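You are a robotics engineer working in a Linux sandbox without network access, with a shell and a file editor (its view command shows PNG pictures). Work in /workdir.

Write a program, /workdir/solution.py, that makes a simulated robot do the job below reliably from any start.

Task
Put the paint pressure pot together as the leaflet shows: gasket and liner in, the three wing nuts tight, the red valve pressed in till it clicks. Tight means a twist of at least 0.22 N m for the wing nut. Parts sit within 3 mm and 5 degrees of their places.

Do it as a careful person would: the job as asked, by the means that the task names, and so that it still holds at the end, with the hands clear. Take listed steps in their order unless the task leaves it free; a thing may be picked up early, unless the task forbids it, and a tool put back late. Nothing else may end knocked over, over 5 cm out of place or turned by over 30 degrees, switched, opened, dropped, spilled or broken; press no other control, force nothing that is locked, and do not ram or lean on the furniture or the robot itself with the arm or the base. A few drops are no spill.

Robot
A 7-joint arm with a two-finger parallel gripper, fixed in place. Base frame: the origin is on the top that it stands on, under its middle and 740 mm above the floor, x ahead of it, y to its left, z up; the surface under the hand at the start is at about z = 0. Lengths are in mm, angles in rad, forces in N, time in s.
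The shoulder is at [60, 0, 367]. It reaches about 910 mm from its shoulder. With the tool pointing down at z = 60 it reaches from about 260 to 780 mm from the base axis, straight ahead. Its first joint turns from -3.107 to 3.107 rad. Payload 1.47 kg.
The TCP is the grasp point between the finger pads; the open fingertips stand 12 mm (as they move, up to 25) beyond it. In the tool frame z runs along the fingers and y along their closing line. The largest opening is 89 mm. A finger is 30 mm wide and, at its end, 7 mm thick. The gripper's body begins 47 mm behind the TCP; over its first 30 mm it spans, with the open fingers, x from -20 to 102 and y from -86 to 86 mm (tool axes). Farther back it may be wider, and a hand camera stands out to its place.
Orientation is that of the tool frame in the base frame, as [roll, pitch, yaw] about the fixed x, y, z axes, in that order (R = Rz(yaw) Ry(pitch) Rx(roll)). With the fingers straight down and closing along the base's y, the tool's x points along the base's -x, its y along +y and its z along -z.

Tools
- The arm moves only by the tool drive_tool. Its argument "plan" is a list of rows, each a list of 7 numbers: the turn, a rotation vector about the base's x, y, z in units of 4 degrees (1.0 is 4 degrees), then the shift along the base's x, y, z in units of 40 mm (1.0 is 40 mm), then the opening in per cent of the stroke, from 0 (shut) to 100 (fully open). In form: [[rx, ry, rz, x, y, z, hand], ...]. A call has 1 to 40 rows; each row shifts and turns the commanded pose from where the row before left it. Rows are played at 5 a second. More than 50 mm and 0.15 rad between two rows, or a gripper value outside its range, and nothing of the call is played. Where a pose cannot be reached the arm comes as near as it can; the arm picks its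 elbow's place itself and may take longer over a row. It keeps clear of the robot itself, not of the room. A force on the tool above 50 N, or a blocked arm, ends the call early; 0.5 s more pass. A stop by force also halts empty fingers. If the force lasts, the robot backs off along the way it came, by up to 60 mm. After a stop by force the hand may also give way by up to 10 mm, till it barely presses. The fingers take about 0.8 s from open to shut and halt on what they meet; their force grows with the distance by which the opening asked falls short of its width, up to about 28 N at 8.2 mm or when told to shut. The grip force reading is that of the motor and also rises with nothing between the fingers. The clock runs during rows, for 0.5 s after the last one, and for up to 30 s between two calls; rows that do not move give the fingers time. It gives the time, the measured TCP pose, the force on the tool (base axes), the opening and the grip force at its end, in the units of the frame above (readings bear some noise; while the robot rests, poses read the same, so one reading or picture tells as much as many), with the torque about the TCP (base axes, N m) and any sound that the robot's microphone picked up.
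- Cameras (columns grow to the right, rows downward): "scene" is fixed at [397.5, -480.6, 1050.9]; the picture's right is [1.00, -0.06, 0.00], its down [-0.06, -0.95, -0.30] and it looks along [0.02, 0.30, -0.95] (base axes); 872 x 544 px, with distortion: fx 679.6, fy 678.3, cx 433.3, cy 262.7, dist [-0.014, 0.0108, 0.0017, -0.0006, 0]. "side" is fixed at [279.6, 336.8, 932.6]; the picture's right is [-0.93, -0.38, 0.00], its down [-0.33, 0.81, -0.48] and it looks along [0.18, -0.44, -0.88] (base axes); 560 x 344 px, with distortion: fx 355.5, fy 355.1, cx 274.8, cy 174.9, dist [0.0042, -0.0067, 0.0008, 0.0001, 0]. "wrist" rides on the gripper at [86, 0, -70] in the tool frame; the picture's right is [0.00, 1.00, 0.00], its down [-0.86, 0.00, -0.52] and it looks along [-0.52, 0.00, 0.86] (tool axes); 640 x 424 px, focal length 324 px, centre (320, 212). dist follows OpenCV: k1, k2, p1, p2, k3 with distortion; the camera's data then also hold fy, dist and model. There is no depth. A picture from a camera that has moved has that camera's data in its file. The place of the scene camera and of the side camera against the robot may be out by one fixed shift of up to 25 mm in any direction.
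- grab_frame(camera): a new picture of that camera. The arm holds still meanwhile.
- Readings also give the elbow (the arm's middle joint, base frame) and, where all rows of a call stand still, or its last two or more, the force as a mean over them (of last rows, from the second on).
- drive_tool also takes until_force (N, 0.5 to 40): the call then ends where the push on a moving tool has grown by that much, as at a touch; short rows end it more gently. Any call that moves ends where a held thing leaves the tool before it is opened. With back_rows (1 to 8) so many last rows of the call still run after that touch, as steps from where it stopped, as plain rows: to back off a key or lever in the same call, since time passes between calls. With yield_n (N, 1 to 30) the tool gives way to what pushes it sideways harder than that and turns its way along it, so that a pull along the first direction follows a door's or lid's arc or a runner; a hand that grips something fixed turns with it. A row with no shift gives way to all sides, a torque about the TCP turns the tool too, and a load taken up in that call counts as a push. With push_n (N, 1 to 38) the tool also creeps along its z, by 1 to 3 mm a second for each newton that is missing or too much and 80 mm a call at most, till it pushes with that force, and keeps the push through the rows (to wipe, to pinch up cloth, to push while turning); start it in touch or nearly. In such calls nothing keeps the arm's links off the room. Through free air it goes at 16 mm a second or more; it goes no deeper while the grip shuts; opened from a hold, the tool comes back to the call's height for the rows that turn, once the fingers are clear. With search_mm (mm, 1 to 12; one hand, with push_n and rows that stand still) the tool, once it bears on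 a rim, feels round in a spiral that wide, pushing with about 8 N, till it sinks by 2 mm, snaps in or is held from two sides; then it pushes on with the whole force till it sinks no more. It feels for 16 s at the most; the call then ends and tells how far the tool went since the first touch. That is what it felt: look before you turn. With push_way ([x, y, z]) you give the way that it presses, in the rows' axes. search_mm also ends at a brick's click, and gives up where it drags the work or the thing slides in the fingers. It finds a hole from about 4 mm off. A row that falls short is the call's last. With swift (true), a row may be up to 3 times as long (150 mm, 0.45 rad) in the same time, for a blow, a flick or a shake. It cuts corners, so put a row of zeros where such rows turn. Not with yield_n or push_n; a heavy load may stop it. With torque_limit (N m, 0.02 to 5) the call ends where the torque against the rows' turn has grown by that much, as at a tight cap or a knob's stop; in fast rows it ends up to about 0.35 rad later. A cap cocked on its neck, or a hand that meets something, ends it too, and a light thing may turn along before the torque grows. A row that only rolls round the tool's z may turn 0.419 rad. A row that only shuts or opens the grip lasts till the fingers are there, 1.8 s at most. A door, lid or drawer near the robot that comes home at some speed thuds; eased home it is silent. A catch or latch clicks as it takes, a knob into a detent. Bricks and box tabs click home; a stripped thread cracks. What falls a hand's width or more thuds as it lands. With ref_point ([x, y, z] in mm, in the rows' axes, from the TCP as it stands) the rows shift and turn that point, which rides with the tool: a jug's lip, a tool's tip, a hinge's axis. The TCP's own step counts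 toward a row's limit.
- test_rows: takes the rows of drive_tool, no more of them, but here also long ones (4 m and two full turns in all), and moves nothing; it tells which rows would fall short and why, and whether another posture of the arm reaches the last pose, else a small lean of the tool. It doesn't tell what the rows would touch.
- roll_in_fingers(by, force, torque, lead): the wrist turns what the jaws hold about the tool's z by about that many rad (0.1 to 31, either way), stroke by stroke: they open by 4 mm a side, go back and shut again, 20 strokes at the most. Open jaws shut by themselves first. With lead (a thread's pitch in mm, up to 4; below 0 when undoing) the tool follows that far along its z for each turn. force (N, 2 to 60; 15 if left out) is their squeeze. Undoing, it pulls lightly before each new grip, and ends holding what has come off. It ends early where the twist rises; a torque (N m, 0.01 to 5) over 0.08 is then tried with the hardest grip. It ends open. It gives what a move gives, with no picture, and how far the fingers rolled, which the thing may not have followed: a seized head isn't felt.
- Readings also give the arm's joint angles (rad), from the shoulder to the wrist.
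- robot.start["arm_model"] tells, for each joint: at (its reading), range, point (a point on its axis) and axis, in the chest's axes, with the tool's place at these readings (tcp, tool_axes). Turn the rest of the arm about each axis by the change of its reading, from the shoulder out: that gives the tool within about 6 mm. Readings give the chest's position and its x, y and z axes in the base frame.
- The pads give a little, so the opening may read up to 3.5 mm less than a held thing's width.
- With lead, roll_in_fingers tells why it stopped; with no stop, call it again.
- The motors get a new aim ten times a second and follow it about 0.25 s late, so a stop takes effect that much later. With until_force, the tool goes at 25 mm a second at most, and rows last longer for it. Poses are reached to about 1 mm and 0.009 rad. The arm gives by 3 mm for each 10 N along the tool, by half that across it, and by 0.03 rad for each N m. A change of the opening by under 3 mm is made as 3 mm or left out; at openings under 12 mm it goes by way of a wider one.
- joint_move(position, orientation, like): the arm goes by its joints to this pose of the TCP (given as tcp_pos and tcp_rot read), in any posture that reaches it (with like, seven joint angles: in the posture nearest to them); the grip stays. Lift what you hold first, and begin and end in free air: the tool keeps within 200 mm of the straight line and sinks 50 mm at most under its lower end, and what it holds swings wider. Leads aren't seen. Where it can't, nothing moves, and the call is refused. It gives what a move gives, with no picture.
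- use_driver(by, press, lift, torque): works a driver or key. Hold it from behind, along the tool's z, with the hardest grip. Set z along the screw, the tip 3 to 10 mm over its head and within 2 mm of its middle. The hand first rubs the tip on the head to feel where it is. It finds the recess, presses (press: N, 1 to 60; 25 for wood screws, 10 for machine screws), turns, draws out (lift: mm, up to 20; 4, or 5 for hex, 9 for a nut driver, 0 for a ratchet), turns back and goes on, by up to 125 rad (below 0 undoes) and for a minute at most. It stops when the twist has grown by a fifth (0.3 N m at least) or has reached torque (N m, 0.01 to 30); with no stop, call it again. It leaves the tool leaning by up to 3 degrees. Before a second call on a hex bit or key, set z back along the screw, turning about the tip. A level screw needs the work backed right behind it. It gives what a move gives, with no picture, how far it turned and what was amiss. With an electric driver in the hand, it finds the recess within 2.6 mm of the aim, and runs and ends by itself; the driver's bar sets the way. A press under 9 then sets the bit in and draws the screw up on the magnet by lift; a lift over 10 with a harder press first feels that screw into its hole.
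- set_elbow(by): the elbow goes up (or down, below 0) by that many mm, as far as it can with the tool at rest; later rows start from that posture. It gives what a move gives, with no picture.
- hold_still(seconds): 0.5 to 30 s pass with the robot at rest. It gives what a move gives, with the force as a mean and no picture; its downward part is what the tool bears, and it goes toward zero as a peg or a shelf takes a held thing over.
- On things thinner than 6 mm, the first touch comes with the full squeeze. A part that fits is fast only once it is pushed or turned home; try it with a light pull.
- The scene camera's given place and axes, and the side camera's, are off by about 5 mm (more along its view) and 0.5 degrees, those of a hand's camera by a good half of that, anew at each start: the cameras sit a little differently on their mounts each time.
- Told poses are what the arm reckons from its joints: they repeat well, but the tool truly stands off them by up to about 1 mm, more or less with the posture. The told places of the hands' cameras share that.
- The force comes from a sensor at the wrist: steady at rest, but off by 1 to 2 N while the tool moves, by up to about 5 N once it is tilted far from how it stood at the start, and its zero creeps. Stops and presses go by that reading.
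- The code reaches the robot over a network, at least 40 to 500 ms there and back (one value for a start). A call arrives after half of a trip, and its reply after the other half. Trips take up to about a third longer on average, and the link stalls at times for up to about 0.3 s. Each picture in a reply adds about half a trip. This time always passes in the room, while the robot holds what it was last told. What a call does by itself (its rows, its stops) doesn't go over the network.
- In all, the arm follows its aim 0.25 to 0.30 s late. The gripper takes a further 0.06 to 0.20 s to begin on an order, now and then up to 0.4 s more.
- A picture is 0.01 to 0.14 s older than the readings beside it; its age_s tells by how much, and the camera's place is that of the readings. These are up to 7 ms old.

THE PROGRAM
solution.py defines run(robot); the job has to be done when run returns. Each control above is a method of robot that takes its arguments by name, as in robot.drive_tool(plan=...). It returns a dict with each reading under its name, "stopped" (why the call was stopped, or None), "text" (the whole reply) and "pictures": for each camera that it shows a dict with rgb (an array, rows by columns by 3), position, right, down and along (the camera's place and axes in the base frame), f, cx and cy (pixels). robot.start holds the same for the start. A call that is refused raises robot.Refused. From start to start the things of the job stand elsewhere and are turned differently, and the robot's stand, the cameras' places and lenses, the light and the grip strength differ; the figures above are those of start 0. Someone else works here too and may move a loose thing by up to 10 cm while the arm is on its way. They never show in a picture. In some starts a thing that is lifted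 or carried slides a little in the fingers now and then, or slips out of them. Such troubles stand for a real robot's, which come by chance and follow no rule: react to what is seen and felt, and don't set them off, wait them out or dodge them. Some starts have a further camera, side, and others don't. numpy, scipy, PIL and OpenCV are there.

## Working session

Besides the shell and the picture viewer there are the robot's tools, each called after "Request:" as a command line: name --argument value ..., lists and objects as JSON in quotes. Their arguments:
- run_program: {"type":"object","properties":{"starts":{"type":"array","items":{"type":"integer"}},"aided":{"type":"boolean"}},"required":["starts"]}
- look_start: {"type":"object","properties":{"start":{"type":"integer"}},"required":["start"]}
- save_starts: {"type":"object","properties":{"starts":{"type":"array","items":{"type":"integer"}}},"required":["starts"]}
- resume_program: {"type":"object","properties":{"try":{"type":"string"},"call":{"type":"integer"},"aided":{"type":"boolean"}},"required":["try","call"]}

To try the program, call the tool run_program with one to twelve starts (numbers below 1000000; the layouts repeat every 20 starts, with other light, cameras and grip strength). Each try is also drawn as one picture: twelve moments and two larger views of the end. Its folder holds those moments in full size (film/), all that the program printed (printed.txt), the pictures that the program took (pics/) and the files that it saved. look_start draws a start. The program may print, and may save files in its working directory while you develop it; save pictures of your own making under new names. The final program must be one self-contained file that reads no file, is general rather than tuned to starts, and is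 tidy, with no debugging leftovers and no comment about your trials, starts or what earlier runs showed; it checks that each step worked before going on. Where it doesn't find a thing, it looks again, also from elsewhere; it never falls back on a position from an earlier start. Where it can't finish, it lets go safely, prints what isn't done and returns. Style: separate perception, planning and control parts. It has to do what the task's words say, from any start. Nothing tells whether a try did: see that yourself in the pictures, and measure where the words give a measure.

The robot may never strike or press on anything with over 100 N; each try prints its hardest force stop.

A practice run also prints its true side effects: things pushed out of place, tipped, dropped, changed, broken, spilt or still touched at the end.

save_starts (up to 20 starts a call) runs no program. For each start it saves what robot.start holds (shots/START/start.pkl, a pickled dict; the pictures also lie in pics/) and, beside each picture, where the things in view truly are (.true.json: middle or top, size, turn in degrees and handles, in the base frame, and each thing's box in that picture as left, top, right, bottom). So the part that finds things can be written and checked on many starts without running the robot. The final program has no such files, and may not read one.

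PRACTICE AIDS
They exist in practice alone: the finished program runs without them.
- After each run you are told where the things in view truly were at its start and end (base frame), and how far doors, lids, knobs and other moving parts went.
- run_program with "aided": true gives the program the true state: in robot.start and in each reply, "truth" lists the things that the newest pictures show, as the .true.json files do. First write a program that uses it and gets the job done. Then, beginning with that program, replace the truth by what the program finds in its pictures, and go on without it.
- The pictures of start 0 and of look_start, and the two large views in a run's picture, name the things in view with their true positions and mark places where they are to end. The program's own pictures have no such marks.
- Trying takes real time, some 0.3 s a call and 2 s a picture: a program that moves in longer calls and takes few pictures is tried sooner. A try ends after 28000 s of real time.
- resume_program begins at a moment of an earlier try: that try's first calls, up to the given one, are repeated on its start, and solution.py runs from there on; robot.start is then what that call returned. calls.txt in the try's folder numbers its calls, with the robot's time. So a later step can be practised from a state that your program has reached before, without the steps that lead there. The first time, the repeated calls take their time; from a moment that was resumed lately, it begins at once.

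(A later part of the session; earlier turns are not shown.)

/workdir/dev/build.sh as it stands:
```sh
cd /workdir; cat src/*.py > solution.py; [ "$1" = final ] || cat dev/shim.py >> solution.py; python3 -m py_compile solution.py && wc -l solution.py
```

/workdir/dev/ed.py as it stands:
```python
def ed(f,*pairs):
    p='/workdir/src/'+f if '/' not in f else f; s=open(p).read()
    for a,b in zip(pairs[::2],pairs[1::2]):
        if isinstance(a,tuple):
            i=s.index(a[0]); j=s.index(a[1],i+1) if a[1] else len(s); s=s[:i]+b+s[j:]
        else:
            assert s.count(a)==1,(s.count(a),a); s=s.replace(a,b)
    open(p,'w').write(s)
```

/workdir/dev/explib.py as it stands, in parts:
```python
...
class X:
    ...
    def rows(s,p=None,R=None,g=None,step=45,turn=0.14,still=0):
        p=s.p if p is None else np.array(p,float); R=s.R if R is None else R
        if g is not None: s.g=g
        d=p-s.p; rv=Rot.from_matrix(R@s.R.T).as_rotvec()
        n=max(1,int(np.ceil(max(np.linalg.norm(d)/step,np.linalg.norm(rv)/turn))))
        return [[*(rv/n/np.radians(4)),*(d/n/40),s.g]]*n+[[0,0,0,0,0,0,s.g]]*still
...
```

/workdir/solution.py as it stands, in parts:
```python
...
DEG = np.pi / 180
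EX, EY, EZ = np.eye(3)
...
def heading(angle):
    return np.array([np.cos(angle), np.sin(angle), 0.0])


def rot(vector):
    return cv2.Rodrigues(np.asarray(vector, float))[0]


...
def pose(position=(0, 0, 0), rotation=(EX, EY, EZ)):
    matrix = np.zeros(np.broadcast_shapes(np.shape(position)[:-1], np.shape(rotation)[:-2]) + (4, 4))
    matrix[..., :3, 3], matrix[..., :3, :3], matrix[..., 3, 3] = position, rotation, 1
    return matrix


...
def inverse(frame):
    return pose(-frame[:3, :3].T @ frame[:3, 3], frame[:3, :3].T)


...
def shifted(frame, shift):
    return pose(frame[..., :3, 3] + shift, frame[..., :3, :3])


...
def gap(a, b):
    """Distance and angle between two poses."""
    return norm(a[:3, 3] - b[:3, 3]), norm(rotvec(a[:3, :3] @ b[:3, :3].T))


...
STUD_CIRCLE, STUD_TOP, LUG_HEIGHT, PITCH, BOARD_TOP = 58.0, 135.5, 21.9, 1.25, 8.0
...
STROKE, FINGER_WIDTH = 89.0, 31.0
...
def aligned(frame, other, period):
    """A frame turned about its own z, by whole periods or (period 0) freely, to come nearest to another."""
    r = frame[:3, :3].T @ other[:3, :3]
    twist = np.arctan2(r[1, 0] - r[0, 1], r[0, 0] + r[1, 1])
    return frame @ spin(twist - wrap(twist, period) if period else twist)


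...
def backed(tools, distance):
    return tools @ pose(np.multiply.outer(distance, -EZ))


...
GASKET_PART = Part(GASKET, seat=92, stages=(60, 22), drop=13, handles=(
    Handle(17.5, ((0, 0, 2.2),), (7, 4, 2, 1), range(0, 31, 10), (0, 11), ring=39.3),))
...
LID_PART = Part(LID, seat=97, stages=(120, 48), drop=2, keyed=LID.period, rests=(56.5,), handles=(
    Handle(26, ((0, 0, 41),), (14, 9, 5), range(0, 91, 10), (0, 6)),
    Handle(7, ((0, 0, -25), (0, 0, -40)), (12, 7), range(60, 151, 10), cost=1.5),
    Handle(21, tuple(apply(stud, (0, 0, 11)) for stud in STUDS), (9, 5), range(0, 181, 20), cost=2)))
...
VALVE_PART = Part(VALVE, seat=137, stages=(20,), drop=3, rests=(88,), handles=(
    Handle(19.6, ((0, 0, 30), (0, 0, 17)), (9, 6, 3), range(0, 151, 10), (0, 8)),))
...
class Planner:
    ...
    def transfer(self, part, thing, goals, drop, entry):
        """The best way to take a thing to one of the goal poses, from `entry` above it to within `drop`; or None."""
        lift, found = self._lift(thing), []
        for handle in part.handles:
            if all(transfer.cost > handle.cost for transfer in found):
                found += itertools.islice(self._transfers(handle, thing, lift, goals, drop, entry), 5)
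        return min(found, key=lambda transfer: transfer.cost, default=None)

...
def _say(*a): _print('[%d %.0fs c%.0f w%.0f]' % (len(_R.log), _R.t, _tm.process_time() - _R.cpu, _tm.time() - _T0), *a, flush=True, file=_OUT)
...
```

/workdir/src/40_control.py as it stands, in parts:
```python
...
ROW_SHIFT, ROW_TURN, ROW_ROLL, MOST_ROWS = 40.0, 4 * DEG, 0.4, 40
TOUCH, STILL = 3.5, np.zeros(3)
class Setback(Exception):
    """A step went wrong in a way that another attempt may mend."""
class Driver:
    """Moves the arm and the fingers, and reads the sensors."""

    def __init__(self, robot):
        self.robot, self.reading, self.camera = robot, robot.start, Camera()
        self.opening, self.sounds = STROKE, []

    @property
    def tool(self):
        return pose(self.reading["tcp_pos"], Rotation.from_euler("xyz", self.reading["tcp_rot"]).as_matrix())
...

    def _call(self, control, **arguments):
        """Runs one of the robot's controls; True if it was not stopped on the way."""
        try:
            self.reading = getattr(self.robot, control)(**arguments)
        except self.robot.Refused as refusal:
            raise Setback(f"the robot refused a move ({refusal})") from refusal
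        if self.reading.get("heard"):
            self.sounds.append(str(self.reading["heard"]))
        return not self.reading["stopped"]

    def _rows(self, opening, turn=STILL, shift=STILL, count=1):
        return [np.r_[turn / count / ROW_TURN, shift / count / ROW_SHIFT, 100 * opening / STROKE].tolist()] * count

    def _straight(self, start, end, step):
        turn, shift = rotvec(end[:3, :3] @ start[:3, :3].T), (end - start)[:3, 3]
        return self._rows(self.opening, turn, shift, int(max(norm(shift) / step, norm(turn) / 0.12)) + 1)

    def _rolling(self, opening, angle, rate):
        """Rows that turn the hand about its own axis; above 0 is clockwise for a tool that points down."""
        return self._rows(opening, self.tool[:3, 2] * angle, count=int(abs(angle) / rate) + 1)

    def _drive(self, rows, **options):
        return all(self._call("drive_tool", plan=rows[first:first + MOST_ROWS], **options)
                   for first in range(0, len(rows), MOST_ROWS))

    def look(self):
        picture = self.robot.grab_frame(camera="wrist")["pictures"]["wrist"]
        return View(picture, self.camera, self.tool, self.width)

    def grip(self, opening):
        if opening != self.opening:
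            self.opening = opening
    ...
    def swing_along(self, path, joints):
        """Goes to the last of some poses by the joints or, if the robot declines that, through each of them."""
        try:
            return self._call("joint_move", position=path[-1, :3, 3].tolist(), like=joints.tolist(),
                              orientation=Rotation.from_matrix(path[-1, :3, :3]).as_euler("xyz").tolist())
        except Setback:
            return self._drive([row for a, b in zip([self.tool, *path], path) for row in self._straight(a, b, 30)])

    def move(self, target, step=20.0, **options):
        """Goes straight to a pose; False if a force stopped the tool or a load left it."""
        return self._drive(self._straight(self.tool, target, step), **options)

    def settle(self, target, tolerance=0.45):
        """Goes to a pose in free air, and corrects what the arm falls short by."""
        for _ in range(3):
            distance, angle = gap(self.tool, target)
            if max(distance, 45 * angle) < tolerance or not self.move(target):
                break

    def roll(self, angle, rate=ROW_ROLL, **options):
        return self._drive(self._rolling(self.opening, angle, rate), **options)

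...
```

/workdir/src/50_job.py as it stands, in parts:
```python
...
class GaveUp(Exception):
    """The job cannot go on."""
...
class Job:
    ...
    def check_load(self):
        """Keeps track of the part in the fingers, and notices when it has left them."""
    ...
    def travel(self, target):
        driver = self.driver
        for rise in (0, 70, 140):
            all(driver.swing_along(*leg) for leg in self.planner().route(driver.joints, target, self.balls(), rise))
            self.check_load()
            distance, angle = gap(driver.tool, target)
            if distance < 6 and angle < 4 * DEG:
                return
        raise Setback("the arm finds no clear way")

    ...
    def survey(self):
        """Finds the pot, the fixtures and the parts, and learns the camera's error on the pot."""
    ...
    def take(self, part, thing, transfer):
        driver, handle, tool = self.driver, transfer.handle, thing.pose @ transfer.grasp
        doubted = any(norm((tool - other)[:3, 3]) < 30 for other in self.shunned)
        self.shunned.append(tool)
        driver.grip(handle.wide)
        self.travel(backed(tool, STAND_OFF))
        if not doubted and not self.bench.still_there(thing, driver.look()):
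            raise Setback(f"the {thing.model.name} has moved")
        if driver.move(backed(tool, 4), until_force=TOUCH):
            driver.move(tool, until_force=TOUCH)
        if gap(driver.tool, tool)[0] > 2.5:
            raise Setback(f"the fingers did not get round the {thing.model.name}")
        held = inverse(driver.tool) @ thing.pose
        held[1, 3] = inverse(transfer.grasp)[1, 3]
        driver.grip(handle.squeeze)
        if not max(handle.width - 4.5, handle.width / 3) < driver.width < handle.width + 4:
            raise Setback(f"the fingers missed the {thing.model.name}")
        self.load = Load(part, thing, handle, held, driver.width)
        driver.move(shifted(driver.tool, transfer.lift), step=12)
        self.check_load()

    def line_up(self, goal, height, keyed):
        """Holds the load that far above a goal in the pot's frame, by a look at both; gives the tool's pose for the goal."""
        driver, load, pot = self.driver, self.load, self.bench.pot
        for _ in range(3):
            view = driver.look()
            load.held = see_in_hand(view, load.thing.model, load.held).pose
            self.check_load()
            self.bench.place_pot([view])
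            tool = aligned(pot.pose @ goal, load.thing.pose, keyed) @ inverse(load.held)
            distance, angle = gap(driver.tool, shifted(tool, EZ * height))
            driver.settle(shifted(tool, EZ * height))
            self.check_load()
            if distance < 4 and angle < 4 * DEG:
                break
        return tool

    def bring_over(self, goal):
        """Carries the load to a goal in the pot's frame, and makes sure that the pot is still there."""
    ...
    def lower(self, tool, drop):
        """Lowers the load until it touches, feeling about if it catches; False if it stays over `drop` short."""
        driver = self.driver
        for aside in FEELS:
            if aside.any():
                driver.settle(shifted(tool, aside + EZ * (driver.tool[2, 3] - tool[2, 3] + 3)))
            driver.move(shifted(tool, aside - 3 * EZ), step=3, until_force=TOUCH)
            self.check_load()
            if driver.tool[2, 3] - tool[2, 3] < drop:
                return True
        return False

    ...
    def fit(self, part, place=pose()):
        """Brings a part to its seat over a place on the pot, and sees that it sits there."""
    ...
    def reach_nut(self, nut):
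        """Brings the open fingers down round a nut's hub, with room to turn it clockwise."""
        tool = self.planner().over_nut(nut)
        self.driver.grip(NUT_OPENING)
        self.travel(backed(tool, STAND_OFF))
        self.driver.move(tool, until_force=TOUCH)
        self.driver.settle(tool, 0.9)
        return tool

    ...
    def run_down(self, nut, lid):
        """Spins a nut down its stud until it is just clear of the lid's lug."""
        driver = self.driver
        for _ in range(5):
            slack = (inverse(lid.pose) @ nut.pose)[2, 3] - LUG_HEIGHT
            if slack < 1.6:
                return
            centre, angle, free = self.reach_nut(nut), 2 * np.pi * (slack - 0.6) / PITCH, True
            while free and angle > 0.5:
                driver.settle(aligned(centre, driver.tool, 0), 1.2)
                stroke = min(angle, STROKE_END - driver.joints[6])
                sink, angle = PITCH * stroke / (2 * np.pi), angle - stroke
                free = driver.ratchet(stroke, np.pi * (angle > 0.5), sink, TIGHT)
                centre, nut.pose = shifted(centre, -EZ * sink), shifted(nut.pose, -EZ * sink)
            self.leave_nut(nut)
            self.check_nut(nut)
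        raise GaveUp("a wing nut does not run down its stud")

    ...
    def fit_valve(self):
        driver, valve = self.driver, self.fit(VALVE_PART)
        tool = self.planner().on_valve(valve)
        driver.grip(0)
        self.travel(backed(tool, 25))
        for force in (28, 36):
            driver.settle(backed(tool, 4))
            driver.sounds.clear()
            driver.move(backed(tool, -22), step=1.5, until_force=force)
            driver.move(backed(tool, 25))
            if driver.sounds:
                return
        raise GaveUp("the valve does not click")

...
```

View /workdir/tmp/a.jpg

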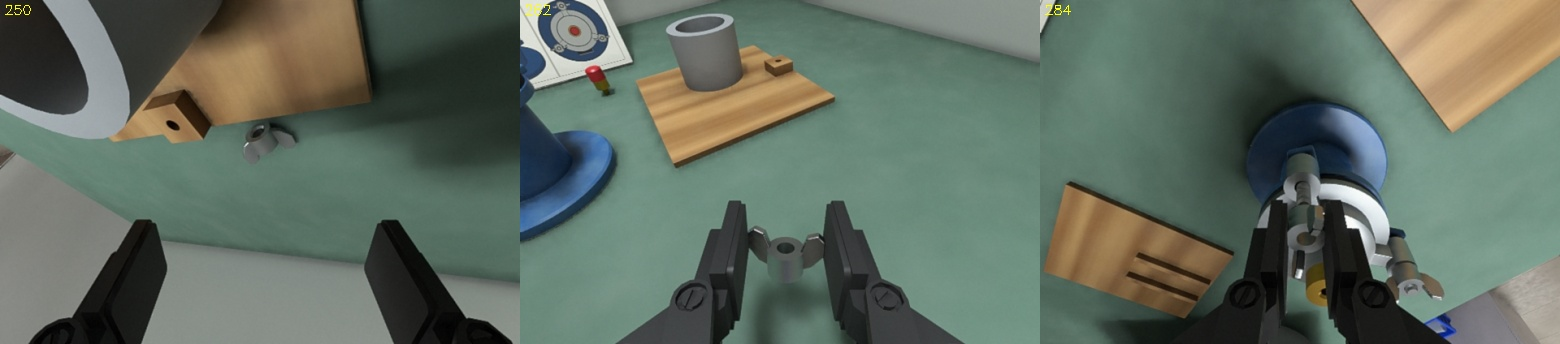

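```bash
cd /workdir; cat > /tmp/e.py <<'EOF'
exec(open('/workdir/dev/ed.py').read())
ed('40_control.py',
"        self.opening, self.sounds = STROKE, []\n","        self.aim, self.opening, self.sounds = self.tool, STROKE, []\n",
'''"""Moves the arm and the fingers, and reads the sensors."""''','''"""Moves the arm and the fingers, and reads the sensors; `aim` and `opening` are what was last asked for."""''',
("    def _call(","    def _rows("),
'''    def _call(self, control, aim, **arguments):
        """Runs one of the robot's controls, which is to end at that aim; True if it was not stopped on the way."""
        try:
            self.reading = getattr(self.robot, control)(**arguments)
        except self.robot.Refused as refusal:
            raise Setback(f"the robot refused a move ({refusal})") from refusal
        if self.reading.get("heard"):
            self.sounds.append(str(self.reading["heard"]))
        self.aim = aim if not self.reading["stopped"] and self.is_at(aim, 4) else self.tool
        return not self.reading["stopped"]

    def is_at(self, target, tolerance):
        distance, angle = gap(self.tool, target)
        return distance < tolerance and angle < 4 * DEG

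''',
"self.tool[:3, 2] * angle","self.aim[:3, 2] * angle",
("    def _drive(","    def look("),
'''    def _drive(self, rows, **options):
        for first in range(0, len(rows), MOST_ROWS):
            aim, plan = self.aim, rows[first:first + MOST_ROWS]
            for row in np.array(plan):
                aim = pose(aim[:3, 3] + ROW_SHIFT * row[3:6], rot(ROW_TURN * row[:3]) @ aim[:3, :3])
            if not self._call("drive_tool", aim, plan=plan, **options):
                return False
        return True

''',
'''self._call("joint_move", position=''','''self._call("joint_move", path[-1], position=''',
"zip([self.tool, *path], path)","zip([self.aim, *path], path)",
"self._straight(self.tool, target, step)","self._straight(self.aim, target, step)",
("    def settle(","    def roll("),
'''    def approach(self, target):
        """Goes to a pose by feel; False if the hand meets something on the way."""
        for _ in range(2):
            self.move(target, until_force=TOUCH)
            if self.is_at(target, 2.5):
                return True
        return False

''')
ed('50_job.py',
'''            distance, angle = gap(driver.tool, target)
            if distance < 6 and angle < 4 * DEG:
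''','''            if driver.is_at(target, 6):
''',
'''        if driver.move(backed(tool, 4), until_force=TOUCH):
            driver.move(tool, until_force=TOUCH)
        if gap(driver.tool, tool)[0] > 2.5:
''','''        if not driver.approach(tool):
''',
'''            distance, angle = gap(driver.tool, shifted(tool, EZ * height))
            driver.settle(shifted(tool, EZ * height))
            self.check_load()
            if distance < 4 and angle < 4 * DEG:
''','''            near = driver.is_at(shifted(tool, EZ * height), 4)
            driver.move(shifted(tool, EZ * height))
            self.check_load()
            if near:
''',
"driver.settle(shifted(tool, aside + EZ","driver.move(shifted(tool, aside + EZ",
'''        self.driver.move(tool, until_force=TOUCH)
        self.driver.settle(tool, 0.9)
''','''        if not self.driver.approach(tool):
            raise Setback("the fingers did not get round the wing nut")
''',
'''                driver.settle(aligned(centre, driver.tool, 0), 1.2)
                stroke''','''                stroke''',
'''            centre, angle, free = self.reach_nut(nut), 2 * np.pi * (slack - 0.6) / PITCH, True
''','''            self.reach_nut(nut)
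            angle, free = 2 * np.pi * (slack - 0.6) / PITCH, True
''',
"                centre, nut.pose = shifted(centre, -EZ * sink), shifted(nut.pose, -EZ * sink)\n","                nut.pose = shifted(nut.pose, -EZ * sink)\n",
"            driver.settle(aligned(centre, driver.tool, 0), 1.2)\n","            driver.move(aligned(centre, driver.aim, 0))\n",
"driver.settle(backed(tool, 4))","driver.move(backed(tool, 4))")
EOF
python3 /tmp/e.py; grep -n settle src/*.py; cat > dev/exp_valve.py <<'EOF'

def _exp_insert(self, transfer):
    d, load, pot = self.driver, self.load, self.bench.pot
    part, goal = load.part, inverse(pot.pose) @ transfer.goal
    self.bring_over(shifted(goal, EZ * part.stages[0]))
    k = 0
    for r in (0, 0.8, 1.5):
        for opt in (dict(until_force=8), dict(until_force=13), dict(until_force=8, yield_n=2), dict(until_force=8), dict(until_force=13), dict(push_n=9, search_mm=3)):
            k += 1
            tool = self.line_up(goal, part.stages[0], part.keyed); aside = r * heading(2.4 * k)
            try:
                if 'push_n' in opt:
                    d.move(shifted(tool, aside + 12 * EZ)); d._drive(d._rows(0, count=3), **opt)
                else: d.move(shifted(tool, aside - 6 * EZ), step=2, **opt)
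            except Setback as e: _say('EXP', e)
            _say('EXP', r, opt, (d.tool - tool)[:3, 3], aside, d.reading['ft_force'], d.sounds)
            d.move(shifted(d.aim, 14 * EZ)); d.move(shifted(tool, EZ * part.stages[0])); self.check_load()
    raise GaveUp('end')
def _run(robot):
    job = Job(robot); job.survey()
    for p in (GASKET_PART, LID_PART): job.fit(p)
    Job.insert = _exp_insert
    job.fit(VALVE_PART)
EOF
sh dev/build.sh; cat dev/exp_valve.py >> solution.py; cd dev; python3 t_dry.py 21
```

```text
1851 solution.py
21
  dry [9, 4, 4, 4, 9, 8, 6] 129 108 rad (2.9, 'pot', 'nuts') [] 27s
```

Request:
run_program --starts '[41,44,46,50]' --aided true

```text
start 41: the program ran to its end; ended at 319 s after 191 calls; force stops 0; side effects: pot valve is still touched; picture: runs/022_start41/film.png
truly, at the start (base frame, mm): blue pressure pot middle [395.0, -88.0, 68.0], turned 38.0 degrees; black gasket middle [189.0, 110.0, 20.0], turned -33.0 degrees; white liner cup middle [251.0, 237.0, 54.0], turned -122.0 degrees; pot lid middle [602.0, -215.0, 70.0], turned 136.0 degrees; red relief valve middle [369.0, -255.0, 20.0], turned 70.0 degrees; wing nut middle [274.0, -42.0, 12.0], turned -13.0 degrees; wing nut middle [496.0, -337.0, 12.0], turned -126.0 degrees; wing nut middle [527.0, -371.0, 12.0], turned -155.0 degrees; paint pot leaflet middle [588.0, 178.0, 133.0], turned -38.0 degrees; lid board middle [586.0, -217.0, 39.0], turned -48.0 degrees
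truly, at the end (base frame, mm): blue pressure pot middle [395.0, -88.0, 68.0], turned 38.0 degrees; black gasket middle [396.0, -88.0, 95.0], turned -12.0 degrees; white liner cup middle [251.0, 237.0, 54.0], turned -122.0 degrees; pot lid middle [390.0, -97.0, 89.0], turned 158.0 degrees; red relief valve middle [395.0, -88.0, 176.0], turned 104.0 degrees; wing nut middle [274.0, -42.0, 12.0], turned -13.0 degrees; wing nut middle [496.0, -337.0, 12.0], turned -126.0 degrees; wing nut middle [527.0, -371.0, 12.0], turned -155.0 degrees; lid board middle [586.0, -218.0, 39.0], turned -48.0 degrees; paint pot leaflet middle [588.0, 178.0, 133.0], turned -38.0 degrees; gasket board middle [213.0, 147.0, 9.0], turned -33.0 degrees
Traceback (most recent call last):
  File "solution.py", line 1848, in run
    try: _run(_R)
         ~~~~^^^^
  File "solution.py", line 1874, in _run
    job.fit(VALVE_PART)
    ~~~~~~~^^^^^^^^^^^^
  File "solution.py", line 1668, in fit
    self.insert(transfer)
    ~~~~~~~~~~~^^^^^^^^^^
  File "solution.py", line 1869, in _exp_insert
    raise GaveUp('end')
<run_path>.GaveUp: end

start 44: the program ran to its end; ended at 334 s after 189 calls; force stops 0; side effects: pot valve is still touched; picture: runs/022_start44/film.png
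truly, at the start (base frame, mm): blue pressure pot middle [491.0, 100.0, 68.0], turned -87.0 degrees; black gasket middle [184.0, 144.0, 20.0], turned 5.0 degrees; white liner cup middle [335.0, 128.0, 46.0], turned -43.0 degrees; pot lid middle [764.0, 204.0, 70.0], turned -5.0 degrees; red relief valve middle [679.0, 261.0, 28.0], turned 156.0 degrees; wing nut middle [560.0, 277.0, 12.0], turned 62.0 degrees; wing nut middle [739.0, 18.0, 12.0], turned 145.0 degrees; wing nut middle [818.0, 76.0, 20.0], turned 60.0 degrees; paint pot leaflet middle [513.0, 429.0, 133.0], turned -1.0 degrees; gasket board middle [180.0, 189.0, 9.0], turned 5.0 degrees
truly, at the end (base frame, mm): blue pressure pot middle [491.0, 100.0, 68.0], turned -87.0 degrees; black gasket middle [491.0, 101.0, 95.0], turned -22.0 degrees; white liner cup middle [335.0, 128.0, 46.0], turned -43.0 degrees; pot lid middle [484.0, 108.0, 89.0], turned 33.0 degrees; red relief valve middle [492.0, 100.0, 179.0], turned 158.0 degrees; wing nut middle [560.0, 277.0, 12.0], turned 62.0 degrees; wing nut middle [739.0, 18.0, 12.0], turned 145.0 degrees; wing nut middle [818.0, 76.0, 20.0], turned 60.0 degrees; lid board middle [759.0, 157.0, 39.0], turned -5.0 degrees; paint pot leaflet middle [513.0, 429.0, 133.0], turned -1.0 degrees; gasket board middle [180.0, 189.0, 9.0], turned 5.0 degrees
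Traceback (most recent call last):
  File "solution.py", line 1848, in run
    try: _run(_R)
         ~~~~^^^^
  File "solution.py", line 1874, in _run
    job.fit(VALVE_PART)
    ~~~~~~~^^^^^^^^^^^^
  File "solution.py", line 1668, in fit
    self.insert(transfer)
    ~~~~~~~~~~~^^^^^^^^^^
  File "solution.py", line 1869, in _exp_insert
    raise GaveUp('end')
<run_path>.GaveUp: end

start 46: the program ran to its end; ended at 365 s after 200 calls; force stops 0; side effects: pot valve is still touched; picture: runs/022_start46/film.png
truly, at the start (base frame, mm): blue pressure pot middle [424.0, -162.0, 68.0], turned -34.0 degrees; black gasket middle [223.0, 95.0, 20.0], turned -47.0 degrees; white liner cup middle [324.0, -41.0, 46.0], turned 120.0 degrees; pot lid middle [681.0, -276.0, 70.0], turned -51.0 degrees; red relief valve middle [769.0, -347.0, 20.0], turned -45.0 degrees; wing nut middle [606.0, -148.0, 12.0], turned 29.0 degrees; wing nut middle [591.0, -368.0, 20.0], turned 160.0 degrees; wing nut middle [628.0, -405.0, 20.0], turned 14.0 degrees; paint pot leaflet middle [701.0, 97.0, 133.0], turned -46.0 degrees; gasket board middle [256.0, 126.0, 9.0], turned -47.0 degrees
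truly, at the end (base frame, mm): blue pressure pot middle [424.0, -162.0, 68.0], turned -34.0 degrees; black gasket middle [424.0, -162.0, 95.0], turned 6.0 degrees; white liner cup middle [324.0, -41.0, 46.0], turned 120.0 degrees; pot lid middle [429.0, -154.0, 89.0], turned -34.0 degrees; red relief valve middle [424.0, -162.0, 180.0], turned -52.0 degrees; wing nut middle [606.0, -148.0, 12.0], turned 29.0 degrees; wing nut middle [591.0, -368.0, 20.0], turned 160.0 degrees; wing nut middle [628.0, -405.0, 20.0], turned 14.0 degrees; lid board middle [644.0, -306.0, 39.0], turned -51.0 degrees; gasket board middle [254.0, 124.0, 9.0], turned -47.0 degrees; paint pot leaflet middle [701.0, 97.0, 133.0], turned -46.0 degrees
Traceback (most recent call last):
  File "solution.py", line 1848, in run
    try: _run(_R)
         ~~~~^^^^
  File "solution.py", line 1874, in _run
    job.fit(VALVE_PART)
    ~~~~~~~^^^^^^^^^^^^
  File "solution.py", line 1668, in fit
    self.insert(transfer)
    ~~~~~~~~~~~^^^^^^^^^^
  File "solution.py", line 1869, in _exp_insert
    raise GaveUp('end')
<run_path>.GaveUp: end

start 50: the program ran to its end; ended at 313 s after 188 calls; force stops 0; side effects: pot valve is still touched; picture: runs/022_start50/film.png
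truly, at the start (base frame, mm): blue pressure pot middle [436.0, -92.0, 68.0], turned 45.0 degrees; black gasket middle [283.0, 52.0, 20.0], turned -43.0 degrees; white liner cup middle [496.0, 138.0, 46.0], turned -54.0 degrees; pot lid middle [699.0, -228.0, 70.0], turned -45.0 degrees; red relief valve middle [522.0, -247.0, 20.0], turned -52.0 degrees; wing nut middle [758.0, -369.0, 12.0], turned -22.0 degrees; wing nut middle [618.0, -282.0, 20.0], turned -79.0 degrees; wing nut middle [658.0, -361.0, 20.0], turned 20.0 degrees; gasket board middle [314.0, 85.0, 9.0], turned -43.0 degrees; paint pot leaflet middle [715.0, 167.0, 133.0], turned -45.0 degrees; lid board middle [665.0, -262.0, 39.0], turned -45.0 degrees
truly, at the end (base frame, mm): blue pressure pot middle [436.0, -92.0, 68.0], turned 45.0 degrees; black gasket middle [437.0, -92.0, 95.0], turned -20.0 degrees; white liner cup middle [496.0, 138.0, 46.0], turned -54.0 degrees; pot lid middle [445.0, -89.0, 89.0], turned -75.0 degrees; red relief valve middle [436.0, -91.0, 178.0], turned -35.0 degrees; wing nut middle [758.0, -369.0, 12.0], turned -22.0 degrees; wing nut middle [618.0, -282.0, 20.0], turned -79.0 degrees; wing nut middle [658.0, -361.0, 20.0], turned 20.0 degrees; gasket board middle [314.0, 85.0, 9.0], turned -43.0 degrees; lid board middle [665.0, -262.0, 39.0], turned -45.0 degrees; paint pot leaflet middle [715.0, 167.0, 133.0], turned -45.0 degrees
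Traceback (most recent call last):
  File "solution.py", line 1848, in run
    try: _run(_R)
         ~~~~^^^^
  File "solution.py", line 1874, in _run
    job.fit(VALVE_PART)
    ~~~~~~~^^^^^^^^^^^^
  File "solution.py", line 1668, in fit
    self.insert(transfer)
    ~~~~~~~~~~~^^^^^^^^^^
  File "solution.py", line 1869, in _exp_insert
    raise GaveUp('end')
<run_path>.GaveUp: end
```

```bash
cd /workdir; for s in 41 44 46 50; do echo == $s; grep -e EXP -e 'see_in_hand.*valve' -e '! ' runs/022_start$s/trace.txt | sed -e 's/  */ /g' -e 's/^\[[^]]*\] //' -e "s/'until_force'/F/" -e 's/see_in_hand.* T\([0-9.]*\) Y.* s/   T\1 s/' -e 's/ Y[-0-9.]*$//' | awk '/^   T/{printf "%s  ",$0;next}{print}' | cut -c1-170; done
```

```text
== 41
   T0.7 s0.58 | err [0.8 0.2 1.1] T1  EXP 0 {F: 8} [ 0.8 -0.2 1.5] [-0. 0. 0.] [-0.8, -0.1, 0.8] []
   T0.8 s0.80 | err [-0.6 -0.1 0. ] T1  EXP 0 {F: 13} [0.2 0.1 0.7] [ 0. -0. 0.] [-0.8, -0.1, 1.2] []
   T0.2 s0.78 | err [-0.5 -0.1 -0. ] T0  EXP 0 {F: 8, 'yield_n': 2} [-0.7 0. 0.7] [0. 0. 0.] [-0.4, -0.1, 0.8] []
   T0.6 s0.79 | err [-0.3 -0.7 0.6] T0  EXP 0 {F: 8} [-0.5 -0.2 7.1] [-0. -0. 0.] [-0.9, -0.2, -0.3] []
   T0.4 s0.79 | err [-0.8 -0.4 0.2] T1  EXP 0 {F: 13} [ 0.7 -0.1 8.7] [ 0. -0. 0.] [-0.8, -0.3, -0.5] []
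   T2.7 s0.78 | err [-0.5 -0.3 0.5] T3  ! drive_tool ['the tool went since the first touch: [-0.1, 0.0, -6.8]', 'stopped in row 3: it sank and bears again, or is held fro
EXP 0 {'push_n': 9, 'search_mm': 3} [0. 0.1 0.6] [-0. 0. 0.] [-0.4, 0.3, 0.9] []
   T0.2 s0.74 | err [-0.1 -0.3 0. ] T1  EXP 0.8 {F: 8} [-0. -0.2 7.6] [-0.4 -0.7 0. ] [-0.9, 0.6, 0.2] []
   T0.8 s0.78 | err [-0.1 -0.8 0.4] T1  EXP 0.8 {F: 13} [ 0.3 -0.4 7. ] [0.8 0.3 0. ] [-0.5, 0.0, -0.2] []
   T1.7 s0.76 | err [-0.6 -0.6 0.2] T3  EXP 0.8 {F: 8, 'yield_n': 2} [-0.4 0.1 0.8] [-0.7 0.3 0. ] [-0.6, 0.2, 1.1] []
   T0.2 s0.76 | err [-0.3 -0.4 0. ] T1  EXP 0.8 {F: 8} [ 0. -0.4 7.5] [ 0.3 -0.7 0. ] [-0.8, -0.1, -0.4] []
   T0.5 s0.74 | err [-0.7 -0.6 0.7] T1  EXP 0.8 {F: 13} [0.1 0.1 0.7] [0.2 0.8 0. ] [-0.9, -0.2, 1.4] []
   T0.2 s0.76 | err [-0.1 -0.2 -0.4] T1  ! drive_tool ['the tool went since the first touch: [1.0, 1.1, 0.1]', 'stopped in row 3: it sank and bears again, or is held from
EXP 0.8 {'push_n': 9, 'search_mm': 3} [1.1 1. 1.1] [-0.7 -0.4 0. ] [-0.4, -0.2, 1.0] []
   T0.4 s0.73 | err [-0.2 -1. 0.4] T1  EXP 1.5 {F: 8} [0.7 0.4 0.6] [ 1.5 -0.3 0. ] [-1.1, 0.1, 0.5] []
   T0.4 s0.78 | err [-0.1 -0.3 0.5] T1  EXP 1.5 {F: 13} [-0.1 0.6 1. ] [-0.9 1.2 0. ] [-0.2, -0.4, 1.3] []
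   T0.3 s0.74 | err [-0.2 -0.4 0.3] T1  EXP 1.5 {F: 8, 'yield_n': 2} [-0.1 0.2 6.8] [-0.2 -1.5 0. ] [-1.4, -0.6, -0.4] []
   T0.2 s0.77 | err [-0.3 -0.3 0.7] T0  EXP 1.5 {F: 8} [0.3 0.5 8.5] [1.1 1. 0. ] [-1.1, -0.6, 0.2] []
   T0.2 s0.77 | err [-0.6 -0.9 0.3] T1  EXP 1.5 {F: 13} [0.2 0.2 0.8] [-1.5 0.1 0. ] [-0.3, -0.2, 0.8] []
   T0.3 s0.77 | err [-0.1 -0.8 0.4] T1  ! drive_tool ['the tool went since the first touch: [-0.4, 0.6, -7.4]', 'stopped in row 3: it sank and bears again, or is held fro
EXP 1.5 {'push_n': 9, 'search_mm': 3} [-0.5 -0.2 1.1] [ 1.1 -1.1 0. ] [-0.2, -0.2, 0.8] []
== 44
   T1.3 s0.74 | err [-1.1 -0.3 -1.6] T1  EXP 0 {F: 8} [-0. 0.3 -1. ] [-0. 0. 0.] [-0.4, 0.4, 0.8] []
   T0.4 s0.75 | err [-2. -1.1 -1.1] T2  EXP 0 {F: 13} [-0.1 0.3 -0.8] [ 0. -0. 0.] [-0.8, 0.9, 1.4] []
   T1.8 s0.65 | err [-0.5 -0. -0.6] T1  EXP 0 {F: 8, 'yield_n': 2} [ 1.1 -0.2 0.3] [0. 0. 0.] [0.2, 1.4, 1.5] []
   T0.8 s0.74 | err [-0.8 -0.2 -0.7] T3  EXP 0 {F: 8} [-0.1 0. 5.9] [-0. -0. 0.] [-0.4, 0.7, -0.6] []
   T0.6 s0.75 | err [-1.1 -1.2 -0.6] T2  EXP 0 {F: 13} [-0.2 -0.5 6.2] [ 0. -0. 0.] [0.3, 0.8, -0.6] []
   T0.2 s0.73 | err [-1.7 -0.6 -0.7] T2  ! drive_tool ['the tool went since the first touch: [-2.2, -0.3, -7.3]', 'stopped in row 3: it sank and bears again, or is held f
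EXP 0 {'push_n': 9, 'search_mm': 3} [-1.9 -0.4 -0.8] [-0. 0. 0.] [-0.4, 0.4, 1.0] []
   T0.2 s0.72 | err [-1.9 -0.5 -1.2] T1  EXP 0.8 {F: 8} [ 0.4 -0.4 7.5] [-0.4 -0.7 0. ] [-0.7, 0.3, -0.1] []
   T0.2 s0.72 | err [-1.9 -1.2 -0.9] T1  EXP 0.8 {F: 13} [0.5 0.1 2.3] [0.8 0.3 0. ] [-0.9, 0.6, 0.5] []
   T0.6 s0.34 | err [-0.9 -0.3 0.3] T6  EXP 0.8 {F: 8, 'yield_n': 2} [ 1. -0.2 2.1] [-0.7 0.3 0. ] [0.4, 0.5, 0.6] []
   T3.5 s0.75 | err [-0.9 -0.7 -0.2] T5  EXP 0.8 {F: 8} [-0.4 0.1 6.3] [ 0.3 -0.7 0. ] [-0.4, 0.5, -0.4] []
   T0.3 s0.72 | err [-1.1 -0.4 -0.9] T1  EXP 0.8 {F: 13} [ 0.1 0.1 -0.8] [0.2 0.8 0. ] [-0.7, 0.6, 1.4] []
   T2.4 s0.73 | err [-1. -0.7 -1.5] T4  ! drive_tool ['the tool went since the first touch: [-1.0, -0.3, -7.2]', 'stopped in row 3: it sank and bears again, or is held fr
EXP 0.8 {'push_n': 9, 'search_mm': 3} [-1.2 -0.4 -0.9] [-0.7 -0.4 0. ] [-0.3, 0.9, 1.3] []
   T0.7 s0.73 | err [-1.7 -0.5 -1.1] T3  EXP 1.5 {F: 8} [0.3 0. 6.7] [ 1.5 -0.3 0. ] [-0.4, 0.6, -0.3] []
   T1.5 s0.75 | err [-0.9 -1.3 -1.3] T4  EXP 1.5 {F: 13} [-0. 0.6 5.2] [-0.9 1.2 0. ] [-0.1, 0.6, -0.6] []
   T1.5 s0.76 | err [-1.3 -0.6 -1.8] T4  EXP 1.5 {F: 8, 'yield_n': 2} [-0.3 -0.3 4.7] [-0.2 -1.5 0. ] [-0.3, 0.7, -0.4] []
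   T0.5 s0.72 | err [-0.8 -1. -1.6] T3  EXP 1.5 {F: 8} [0.5 0.7 7. ] [1.1 1. 0. ] [-1.1, 0.6, -0.3] []
   T0.3 s0.78 | err [-1.5 -0.6 -1.3] T3  EXP 1.5 {F: 13} [0.1 0.1 5.5] [-1.5 0.1 0. ] [0.0, 0.6, -0.6] []
   T1.0 s0.77 | err [-1.3 -0.4 -1.9] T4  ! drive_tool ['the tool went since the first touch: [-2.0, 0.6, -9.0]', 'stopped in row 3: it sank and bears again, or is held fr
EXP 1.5 {'push_n': 9, 'search_mm': 3} [ 0.1 -0.3 -1.1] [ 1.1 -1.1 0. ] [-0.2, 0.5, 0.9] []
== 46
   T2.7 s0.58 | err [-0.9 1.5 -0.5] T1  EXP 0 {F: 8} [0.4 0. 0.2] [-0. 0. 0.] [-0.3, 0.3, 1.4] []
   T2.6 s0.74 | err [ 0. -0.3 -0.2] T3  EXP 0 {F: 13} [0. 0.2 0.5] [ 0. -0. 0.] [-0.4, 0.4, 1.9] []
   T1.3 s0.72 | err [ 0.5 -0.8 0.1] T1  EXP 0 {F: 8, 'yield_n': 2} [ 0.2 -0. 0.6] [0. 0. 0.] [0.3, 0.5, 1.4] []
   T1.0 s0.72 | err [-0.1 -0.9 -0.3] T2  EXP 0 {F: 8} [ 0.6 -0. 0.7] [-0. -0. 0.] [-0.3, 0.1, 0.9] []
   T0.9 s0.74 | err [ 0.1 -0.2 -0.5] T3  EXP 0 {F: 13} [ 0.6 -0.2 0.7] [ 0. -0. 0.] [-0.2, 0.1, 2.4] []
   T0.8 s0.77 | err [ 0.7 -0.8 -0.4] T3  ! drive_tool ['the tool went since the first touch: [0.5, -1.4, -6.4]', 'stopped in row 3: it sank and bears again, or is held fr
EXP 0 {'push_n': 9, 'search_mm': 3} [ 1.3 -2.4 0.8] [-0. 0. 0.] [-0.2, 1.1, -0.1] []
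   T0.8 s0.75 | err [ 0.9 -0.5 -0.6] T5  EXP 0.8 {F: 8} [ 0.6 -1.2 0.1] [-0.4 -0.7 0. ] [0.3, 0.0, 1.1] []
   T1.7 s0.67 | err [ 1. -1.4 -0.1] T5  EXP 0.8 {F: 13} [ 0.9 -0.3 -0. ] [0.8 0.3 0. ] [-0.4, -0.4, 2.7] []
   T1.4 s0.72 | err [ 0.4 -0.7 -2.3] T3  EXP 0.8 {F: 8, 'yield_n': 2} [ 0.1 0. -1.7] [-0.7 0.3 0. ] [0.0, -0.5, 1.6] []
   T1.5 s0.76 | err [-0.2 -0.1 -3.2] T2  EXP 0.8 {F: 8} [-0. 0.2 4.5] [ 0.3 -0.7 0. ] [-0.4, 0.6, 0.5] []
   T1.5 s0.77 | err [-0. -0.5 -3.6] T1  EXP 0.8 {F: 13} [ 0.3 0.4 -2.8] [0.2 0.8 0. ] [-4.1, 1.7, 8.4] []
   T0.8 s0.73 | err [ 0.5 -0. -3.6] T1  ! drive_tool ['the tool went since the first touch: [0.5, -11.5, -2.6]']
EXP 0.8 {'push_n': 9, 'search_mm': 3} [ 3. -15.8 4.5] [-0.7 -0.4 0. ] [0.0, 0.0, -0.3] []
   T0.6 s0.61 | err [-0.9 -0.3 -2.9] T2  EXP 1.5 {F: 8} [1.4 0.2 4.7] [ 1.5 -0.3 0. ] [-0.1, 0.4, -0.3] []
   T2.0 s0.77 | err [-0.5 -0.5 -3.8] T2  EXP 1.5 {F: 13} [-1. 1. -3.3] [-0.9 1.2 0. ] [0.6, 1.1, 6.9] []
   T1.1 s0.79 | err [-0.1 -0.2 -4.3] T2  EXP 1.5 {F: 8, 'yield_n': 2} [-0.3 -0.5 4.2] [-0.2 -1.5 0. ] [0.0, 0.1, -0.4] []
   T1.0 s0.77 | err [-0.5 -0.3 -4.2] T1  EXP 1.5 {F: 8} [-0.2 0.9 3.7] [1.1 1. 0. ] [-0.2, -0.2, 0.0] []
   T0.3 s0.81 | err [ 0.1 -0.7 -3.6] T1  EXP 1.5 {F: 13} [-0.1 0.4 3.4] [-1.5 0.1 0. ] [-0.3, 0.4, -0.5] []
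   T0.6 s0.83 | err [ 0. -0.2 -3.8] T1  ! drive_tool ['the tool went since the first touch: [20.4, -25.3, -38.8]', 'stopped in row 3: it sank and bears again, or is held 
EXP 1.5 {'push_n': 9, 'search_mm': 3} [ 25.9 -31.4 -32.6] [ 1.1 -1.1 0. ] [0.2, 0.6, 0.9] []
== 50
   T0.9 s0.80 | err [0.3 1.2 0.2] T1  EXP 0 {F: 8} [ 0.8 -0.2 0.5] [-0. 0. 0.] [0.4, 0.1, -0.3] []
   T0.2 s0.80 | err [ 0.2 0.6 -0.2] T0  EXP 0 {F: 13} [0.1 0.5 0.2] [ 0. -0. 0.] [0.2, -0.2, 0.5] []
   T0.4 s0.79 | err [-0.3 0.8 0.1] T1  EXP 0 {F: 8, 'yield_n': 2} [-0.7 0.3 -0.2] [0. 0. 0.] [0.0, 0.4, 0.4] []
   T0.6 s0.79 | err [ 0.4 0.9 -0.5] T1  EXP 0 {F: 8} [-0.1 0.2 0.2] [-0. -0. 0.] [-0.2, 0.3, 0.0] []
   T0.2 s0.79 | err [-0.3 1.3 0.2] T1  EXP 0 {F: 13} [ 0.3 -0. 0.1] [ 0. -0. 0.] [-0.2, 0.5, 0.3] []
   T0.6 s0.80 | err [0.1 1. 0.2] T1  ! drive_tool ['the tool went since the first touch: [0.7, -1.8, 0.1]', 'stopped in row 3: it sank and bears again, or is held from tw
EXP 0 {'push_n': 9, 'search_mm': 3} [ 0.9 -1.9 0.3] [-0. 0. 0.] [0.1, 0.7, 0.0] []
   T0.3 s0.78 | err [-0.4 1.2 0.2] T1  EXP 0.8 {F: 8} [ 0.2 -0.9 0.9] [-0.4 -0.7 0. ] [0.0, 0.2, 0.3] []
   T0.6 s0.80 | err [-0.3 1. 0.5] T2  EXP 0.8 {F: 13} [ 0.6 -0. 0.6] [0.8 0.3 0. ] [-0.7, 0.3, 0.6] []
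   T0.4 s0.76 | err [ 0.5 1.2 -0.1] T1  EXP 0.8 {F: 8, 'yield_n': 2} [-0.3 -0.2 0.2] [-0.7 0.3 0. ] [0.2, 0.4, -0.2] []
   T0.5 s0.81 | err [-0.5 0.7 0.2] T1  EXP 0.8 {F: 8} [-0.4 -0.3 7.4] [ 0.3 -0.7 0. ] [-0.2, 0.3, -1.2] []
   T0.3 s0.79 | err [ 0.3 1. -0.4] T1  EXP 0.8 {F: 13} [0.4 0.5 0.1] [0.2 0.8 0. ] [-0.5, 0.2, 0.4] []
   T1.0 s0.81 | err [0. 0.9 0.4] T2  ! drive_tool ['the tool went since the first touch: [1.3, -1.9, 0.1]', 'stopped in row 3: it sank and bears again, or is held from tw
EXP 0.8 {'push_n': 9, 'search_mm': 3} [ 1.3 -1.9 0.3] [-0.7 -0.4 0. ] [-0.3, 1.0, 0.4] []
   T0.4 s0.79 | err [-0.4 0.8 -0.2] T1  EXP 1.5 {F: 8} [1.1 0.3 0.2] [ 1.5 -0.3 0. ] [-0.3, 0.5, 0.0] []
   T1.3 s0.78 | err [0.7 1.5 0.2] T1  EXP 1.5 {F: 13} [-0.5 0.8 -0.4] [-0.9 1.2 0. ] [0.2, 0.1, -0.1] []
   T1.2 s0.80 | err [-0.5 0.7 -0.7] T0  EXP 1.5 {F: 8, 'yield_n': 2} [-0.9 -0.5 -0. ] [-0.2 -1.5 0. ] [-0.2, 0.5, 0.6] []
   T0.4 s0.80 | err [ 0.2 1.2 -0.6] T1  EXP 1.5 {F: 8} [0.8 0.6 8.4] [1.1 1. 0. ] [-0.5, -0.4, -0.3] []
   T0.3 s0.80 | err [-0.5 1.3 -0.5] T1  EXP 1.5 {F: 13} [-0.6 -0.2 0.1] [-1.5 0.1 0. ] [-0.1, 0.1, 0.6] []
   T0.4 s0.80 | err [ 0.1 0.7 -0.3] T1  ! drive_tool ['the tool went since the first touch: [-0.9, 0.7, -7.3]', 'stopped in row 3: it sank and bears again, or is held fro
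EXP 1.5 {'push_n': 9, 'search_mm': 3} [-0.9 -0.2 -0.2] [ 1.1 -1.1 0. ] [-0.3, 0.3, 0.2] []
```

```bash
cd /workdir; cat > /tmp/e.py <<'EOF'
exec(open('/workdir/dev/ed.py').read())
ed('40_control.py',
"    def roll(",
'''    def follow(self, path):
        return self._drive([row for a, b in zip([self.aim, *path], path) for row in self._straight(a, b, 30)])

    def stir(self, centre, radius):
        """Takes the tool round a small level circle and back to its centre."""
        self.follow([*(shifted(centre, radius * heading(angle * DEG)) for angle in range(0, 400, 36)), centre])

    def roll(''',
"            return self._drive([row for a, b in zip([self.aim, *path], path) for row in self._straight(a, b, 30)])\n\n    def move","            return self.follow(path)\n\n    def move")
EOF
python3 /tmp/e.py; cat > dev/exp_valve.py <<'EOF'

def _exp_insert(self, transfer):
    d, load, pot = self.driver, self.load, self.bench.pot
    part, goal = load.part, inverse(pot.pose) @ transfer.goal
    self.bring_over(shifted(goal, EZ * part.stages[0]))
    k = 0
    for r in (0, 0.8, 0.8, 1.5, 1.5, 2.2):
        for radius, depth in ((1.0, 1.5), (1.7, 1.5), (1.0, 2.7), (1.7, 2.7)):
            k += 1
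            tool = self.line_up(goal, part.stages[0], part.keyed); aside = r * heading(2.4 * k); hs = []
            d.move(shifted(d.aim, aside))
            for _ in range(3):
                d.move(shifted(tool, aside - 3 * EZ), step=3, until_force=TOUCH); hs.append(d.tool[2, 3] - tool[2, 3])
                if hs[-1] < 3: break
                d.stir(shifted(tool, aside + EZ * (hs[-1] - depth)), radius); hs.append(d.reading['ft_force'][2])
            _say('EXP', r, radius, depth, np.array(hs), d.sounds)
            d.move(shifted(tool, EZ * part.stages[0])); self.check_load()
    raise GaveUp('end')
def _run(robot):
    job = Job(robot); job.survey()
    for p in (GASKET_PART, LID_PART): job.fit(p)
    Job.insert = _exp_insert
    with contextlib.suppress(GaveUp): job.fit(VALVE_PART)
EOF
sh dev/build.sh; cat dev/exp_valve.py >> solution.py
```

```text
1858 solution.py
```

Request:
run_program --starts '[51,53,54,57]' --aided true

```text
start 51: the program ran to its end; ended at 466 s after 276 calls; force stops 0; side effects: pot valve is still touched; picture: runs/023_start51/film.png
truly, at the start (base frame, mm): blue pressure pot middle [451.0, 293.0, 68.0], turned -154.0 degrees; black gasket middle [149.0, 303.0, 20.0], turned -26.0 degrees; white liner cup middle [329.0, 140.0, 46.0], turned 24.0 degrees; pot lid middle [705.0, 333.0, 70.0], turned 0.0 degrees; red relief valve middle [622.0, 209.0, 28.0], turned 154.0 degrees; wing nut middle [657.0, 432.0, 12.0], turned -92.0 degrees; wing nut middle [711.0, 162.0, 13.0], turned -98.0 degrees; wing nut middle [751.0, 211.0, 20.0], turned -65.0 degrees; gasket board middle [168.0, 344.0, 9.0], turned -26.0 degrees
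truly, at the end (base frame, mm): blue pressure pot middle [451.0, 293.0, 68.0], turned -154.0 degrees; black gasket middle [452.0, 293.0, 95.0], turned -109.0 degrees; white liner cup middle [329.0, 140.0, 46.0], turned 24.0 degrees; pot lid middle [456.0, 302.0, 89.0], turned -34.0 degrees; red relief valve middle [449.0, 292.0, 176.0], turned 166.0 degrees; wing nut middle [657.0, 432.0, 12.0], turned -92.0 degrees; wing nut middle [711.0, 162.0, 13.0], turned -98.0 degrees; wing nut middle [751.0, 211.0, 20.0], turned -65.0 degrees; lid board middle [705.0, 285.0, 39.0], turned 0.0 degrees; paint pot leaflet middle [436.0, 617.0, 133.0], turned 1.0 degrees; gasket board middle [169.0, 344.0, 9.0], turned -26.0 degrees

start 53: the program ran to its end; ended at 515 s after 268 calls; force stops 0; side effects: pot valve is still touched; picture: runs/023_start53/film.png
truly, at the start (base frame, mm): blue pressure pot middle [530.0, -43.0, 68.0], turned -101.0 degrees; black gasket middle [278.0, 98.0, 20.0], turned -66.0 degrees; white liner cup middle [349.0, 216.0, 54.0], turned -85.0 degrees; pot lid middle [728.0, -268.0, 70.0], turned -44.0 degrees; red relief valve middle [642.0, -229.0, 28.0], turned -158.0 degrees; wing nut middle [585.0, -203.0, 12.0], turned 169.0 degrees; wing nut middle [626.0, -359.0, 20.0], turned -17.0 degrees; wing nut middle [716.0, -393.0, 20.0], turned 123.0 degrees
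truly, at the end (base frame, mm): blue pressure pot middle [530.0, -42.0, 68.0], turned -101.0 degrees; black gasket middle [531.0, -42.0, 95.0], turned -36.0 degrees; white liner cup middle [349.0, 216.0, 54.0], turned -85.0 degrees; pot lid middle [527.0, -32.0, 89.0], turned 19.0 degrees; red relief valve middle [530.0, -40.0, 177.0], turned -138.0 degrees; wing nut middle [585.0, -203.0, 12.0], turned 169.0 degrees; wing nut middle [626.0, -359.0, 20.0], turned -17.0 degrees; wing nut middle [716.0, -393.0, 20.0], turned 123.0 degrees; paint pot leaflet middle [747.0, 95.0, 133.0], turned -42.0 degrees; gasket board middle [320.0, 116.0, 9.0], turned -66.0 degrees; lid board middle [694.0, -303.0, 39.0], turned -44.0 degrees

start 54: the program ran to its end; ended at 440 s after 273 calls; force stops 0; side effects: pot valve is still touched; picture: runs/023_start54/film.png
truly, at the start (base frame, mm): blue pressure pot middle [393.0, 30.0, 68.0], turned 159.0 degrees; black gasket middle [192.0, 176.0, 20.0], turned -32.0 degrees; white liner cup middle [248.0, 336.0, 50.0], turned 173.0 degrees; pot lid middle [587.0, -117.0, 70.0], turned -44.0 degrees; red relief valve middle [650.0, -304.0, 20.0], turned -75.0 degrees; wing nut middle [718.0, -86.0, 12.0], turned -77.0 degrees; wing nut middle [527.0, -192.0, 20.0], turned 173.0 degrees; wing nut middle [525.0, -261.0, 20.0], turned -69.0 degrees; paint pot leaflet middle [574.0, 240.0, 133.0], turned -41.0 degrees; lid board middle [553.0, -151.0, 39.0], turned -44.0 degrees
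truly, at the end (base frame, mm): blue pressure pot middle [393.0, 30.0, 68.0], turned 159.0 degrees; black gasket middle [394.0, 30.0, 95.0], turned -21.0 degrees; white liner cup middle [248.0, 336.0, 50.0], turned 173.0 degrees; pot lid middle [402.0, 32.0, 89.0], turned -81.0 degrees; red relief valve middle [392.0, 31.0, 177.0], turned -36.0 degrees; wing nut middle [718.0, -86.0, 12.0], turned -77.0 degrees; wing nut middle [527.0, -192.0, 20.0], turned 173.0 degrees; wing nut middle [525.0, -261.0, 20.0], turned -69.0 degrees; paint pot leaflet middle [574.0, 240.0, 133.0], turned -41.0 degrees; lid board middle [553.0, -151.0, 39.0], turned -44.0 degrees; gasket board middle [216.0, 214.0, 9.0], turned -32.0 degrees

start 57: the program ran to its end; ended at 441 s after 282 calls; force stops 0; side effects: pot valve is still touched; picture: runs/023_start57/film.png
truly, at the start (base frame, mm): blue pressure pot middle [441.0, -120.0, 68.0], turned 143.0 degrees; black gasket middle [194.0, 140.0, 20.0], turned -9.0 degrees; white liner cup middle [425.0, 91.0, 46.0], turned -101.0 degrees; pot lid middle [663.0, -192.0, 70.0], turned -45.0 degrees; red relief valve middle [726.0, -125.0, 20.0], turned 62.0 degrees; wing nut middle [840.0, -263.0, 12.0], turned 55.0 degrees; wing nut middle [554.0, -303.0, 20.0], turned 165.0 degrees; wing nut middle [623.0, -326.0, 20.0], turned 20.0 degrees
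truly, at the end (base frame, mm): blue pressure pot middle [441.0, -120.0, 68.0], turned 143.0 degrees; black gasket middle [442.0, -120.0, 95.0], turned -39.0 degrees; white liner cup middle [425.0, 91.0, 46.0], turned -101.0 degrees; pot lid middle [451.0, -121.0, 89.0], turned -97.0 degrees; red relief valve middle [442.0, -118.0, 179.0], turned 23.0 degrees; wing nut middle [840.0, -263.0, 12.0], turned 55.0 degrees; wing nut middle [554.0, -303.0, 20.0], turned 165.0 degrees; wing nut middle [623.0, -326.0, 20.0], turned 20.0 degrees; lid board middle [629.0, -226.0, 39.0], turned -45.0 degrees; paint pot leaflet middle [658.0, 202.0, 133.0], turned -44.0 degrees; gasket board middle [201.0, 184.0, 9.0], turned -9.0 degrees
```

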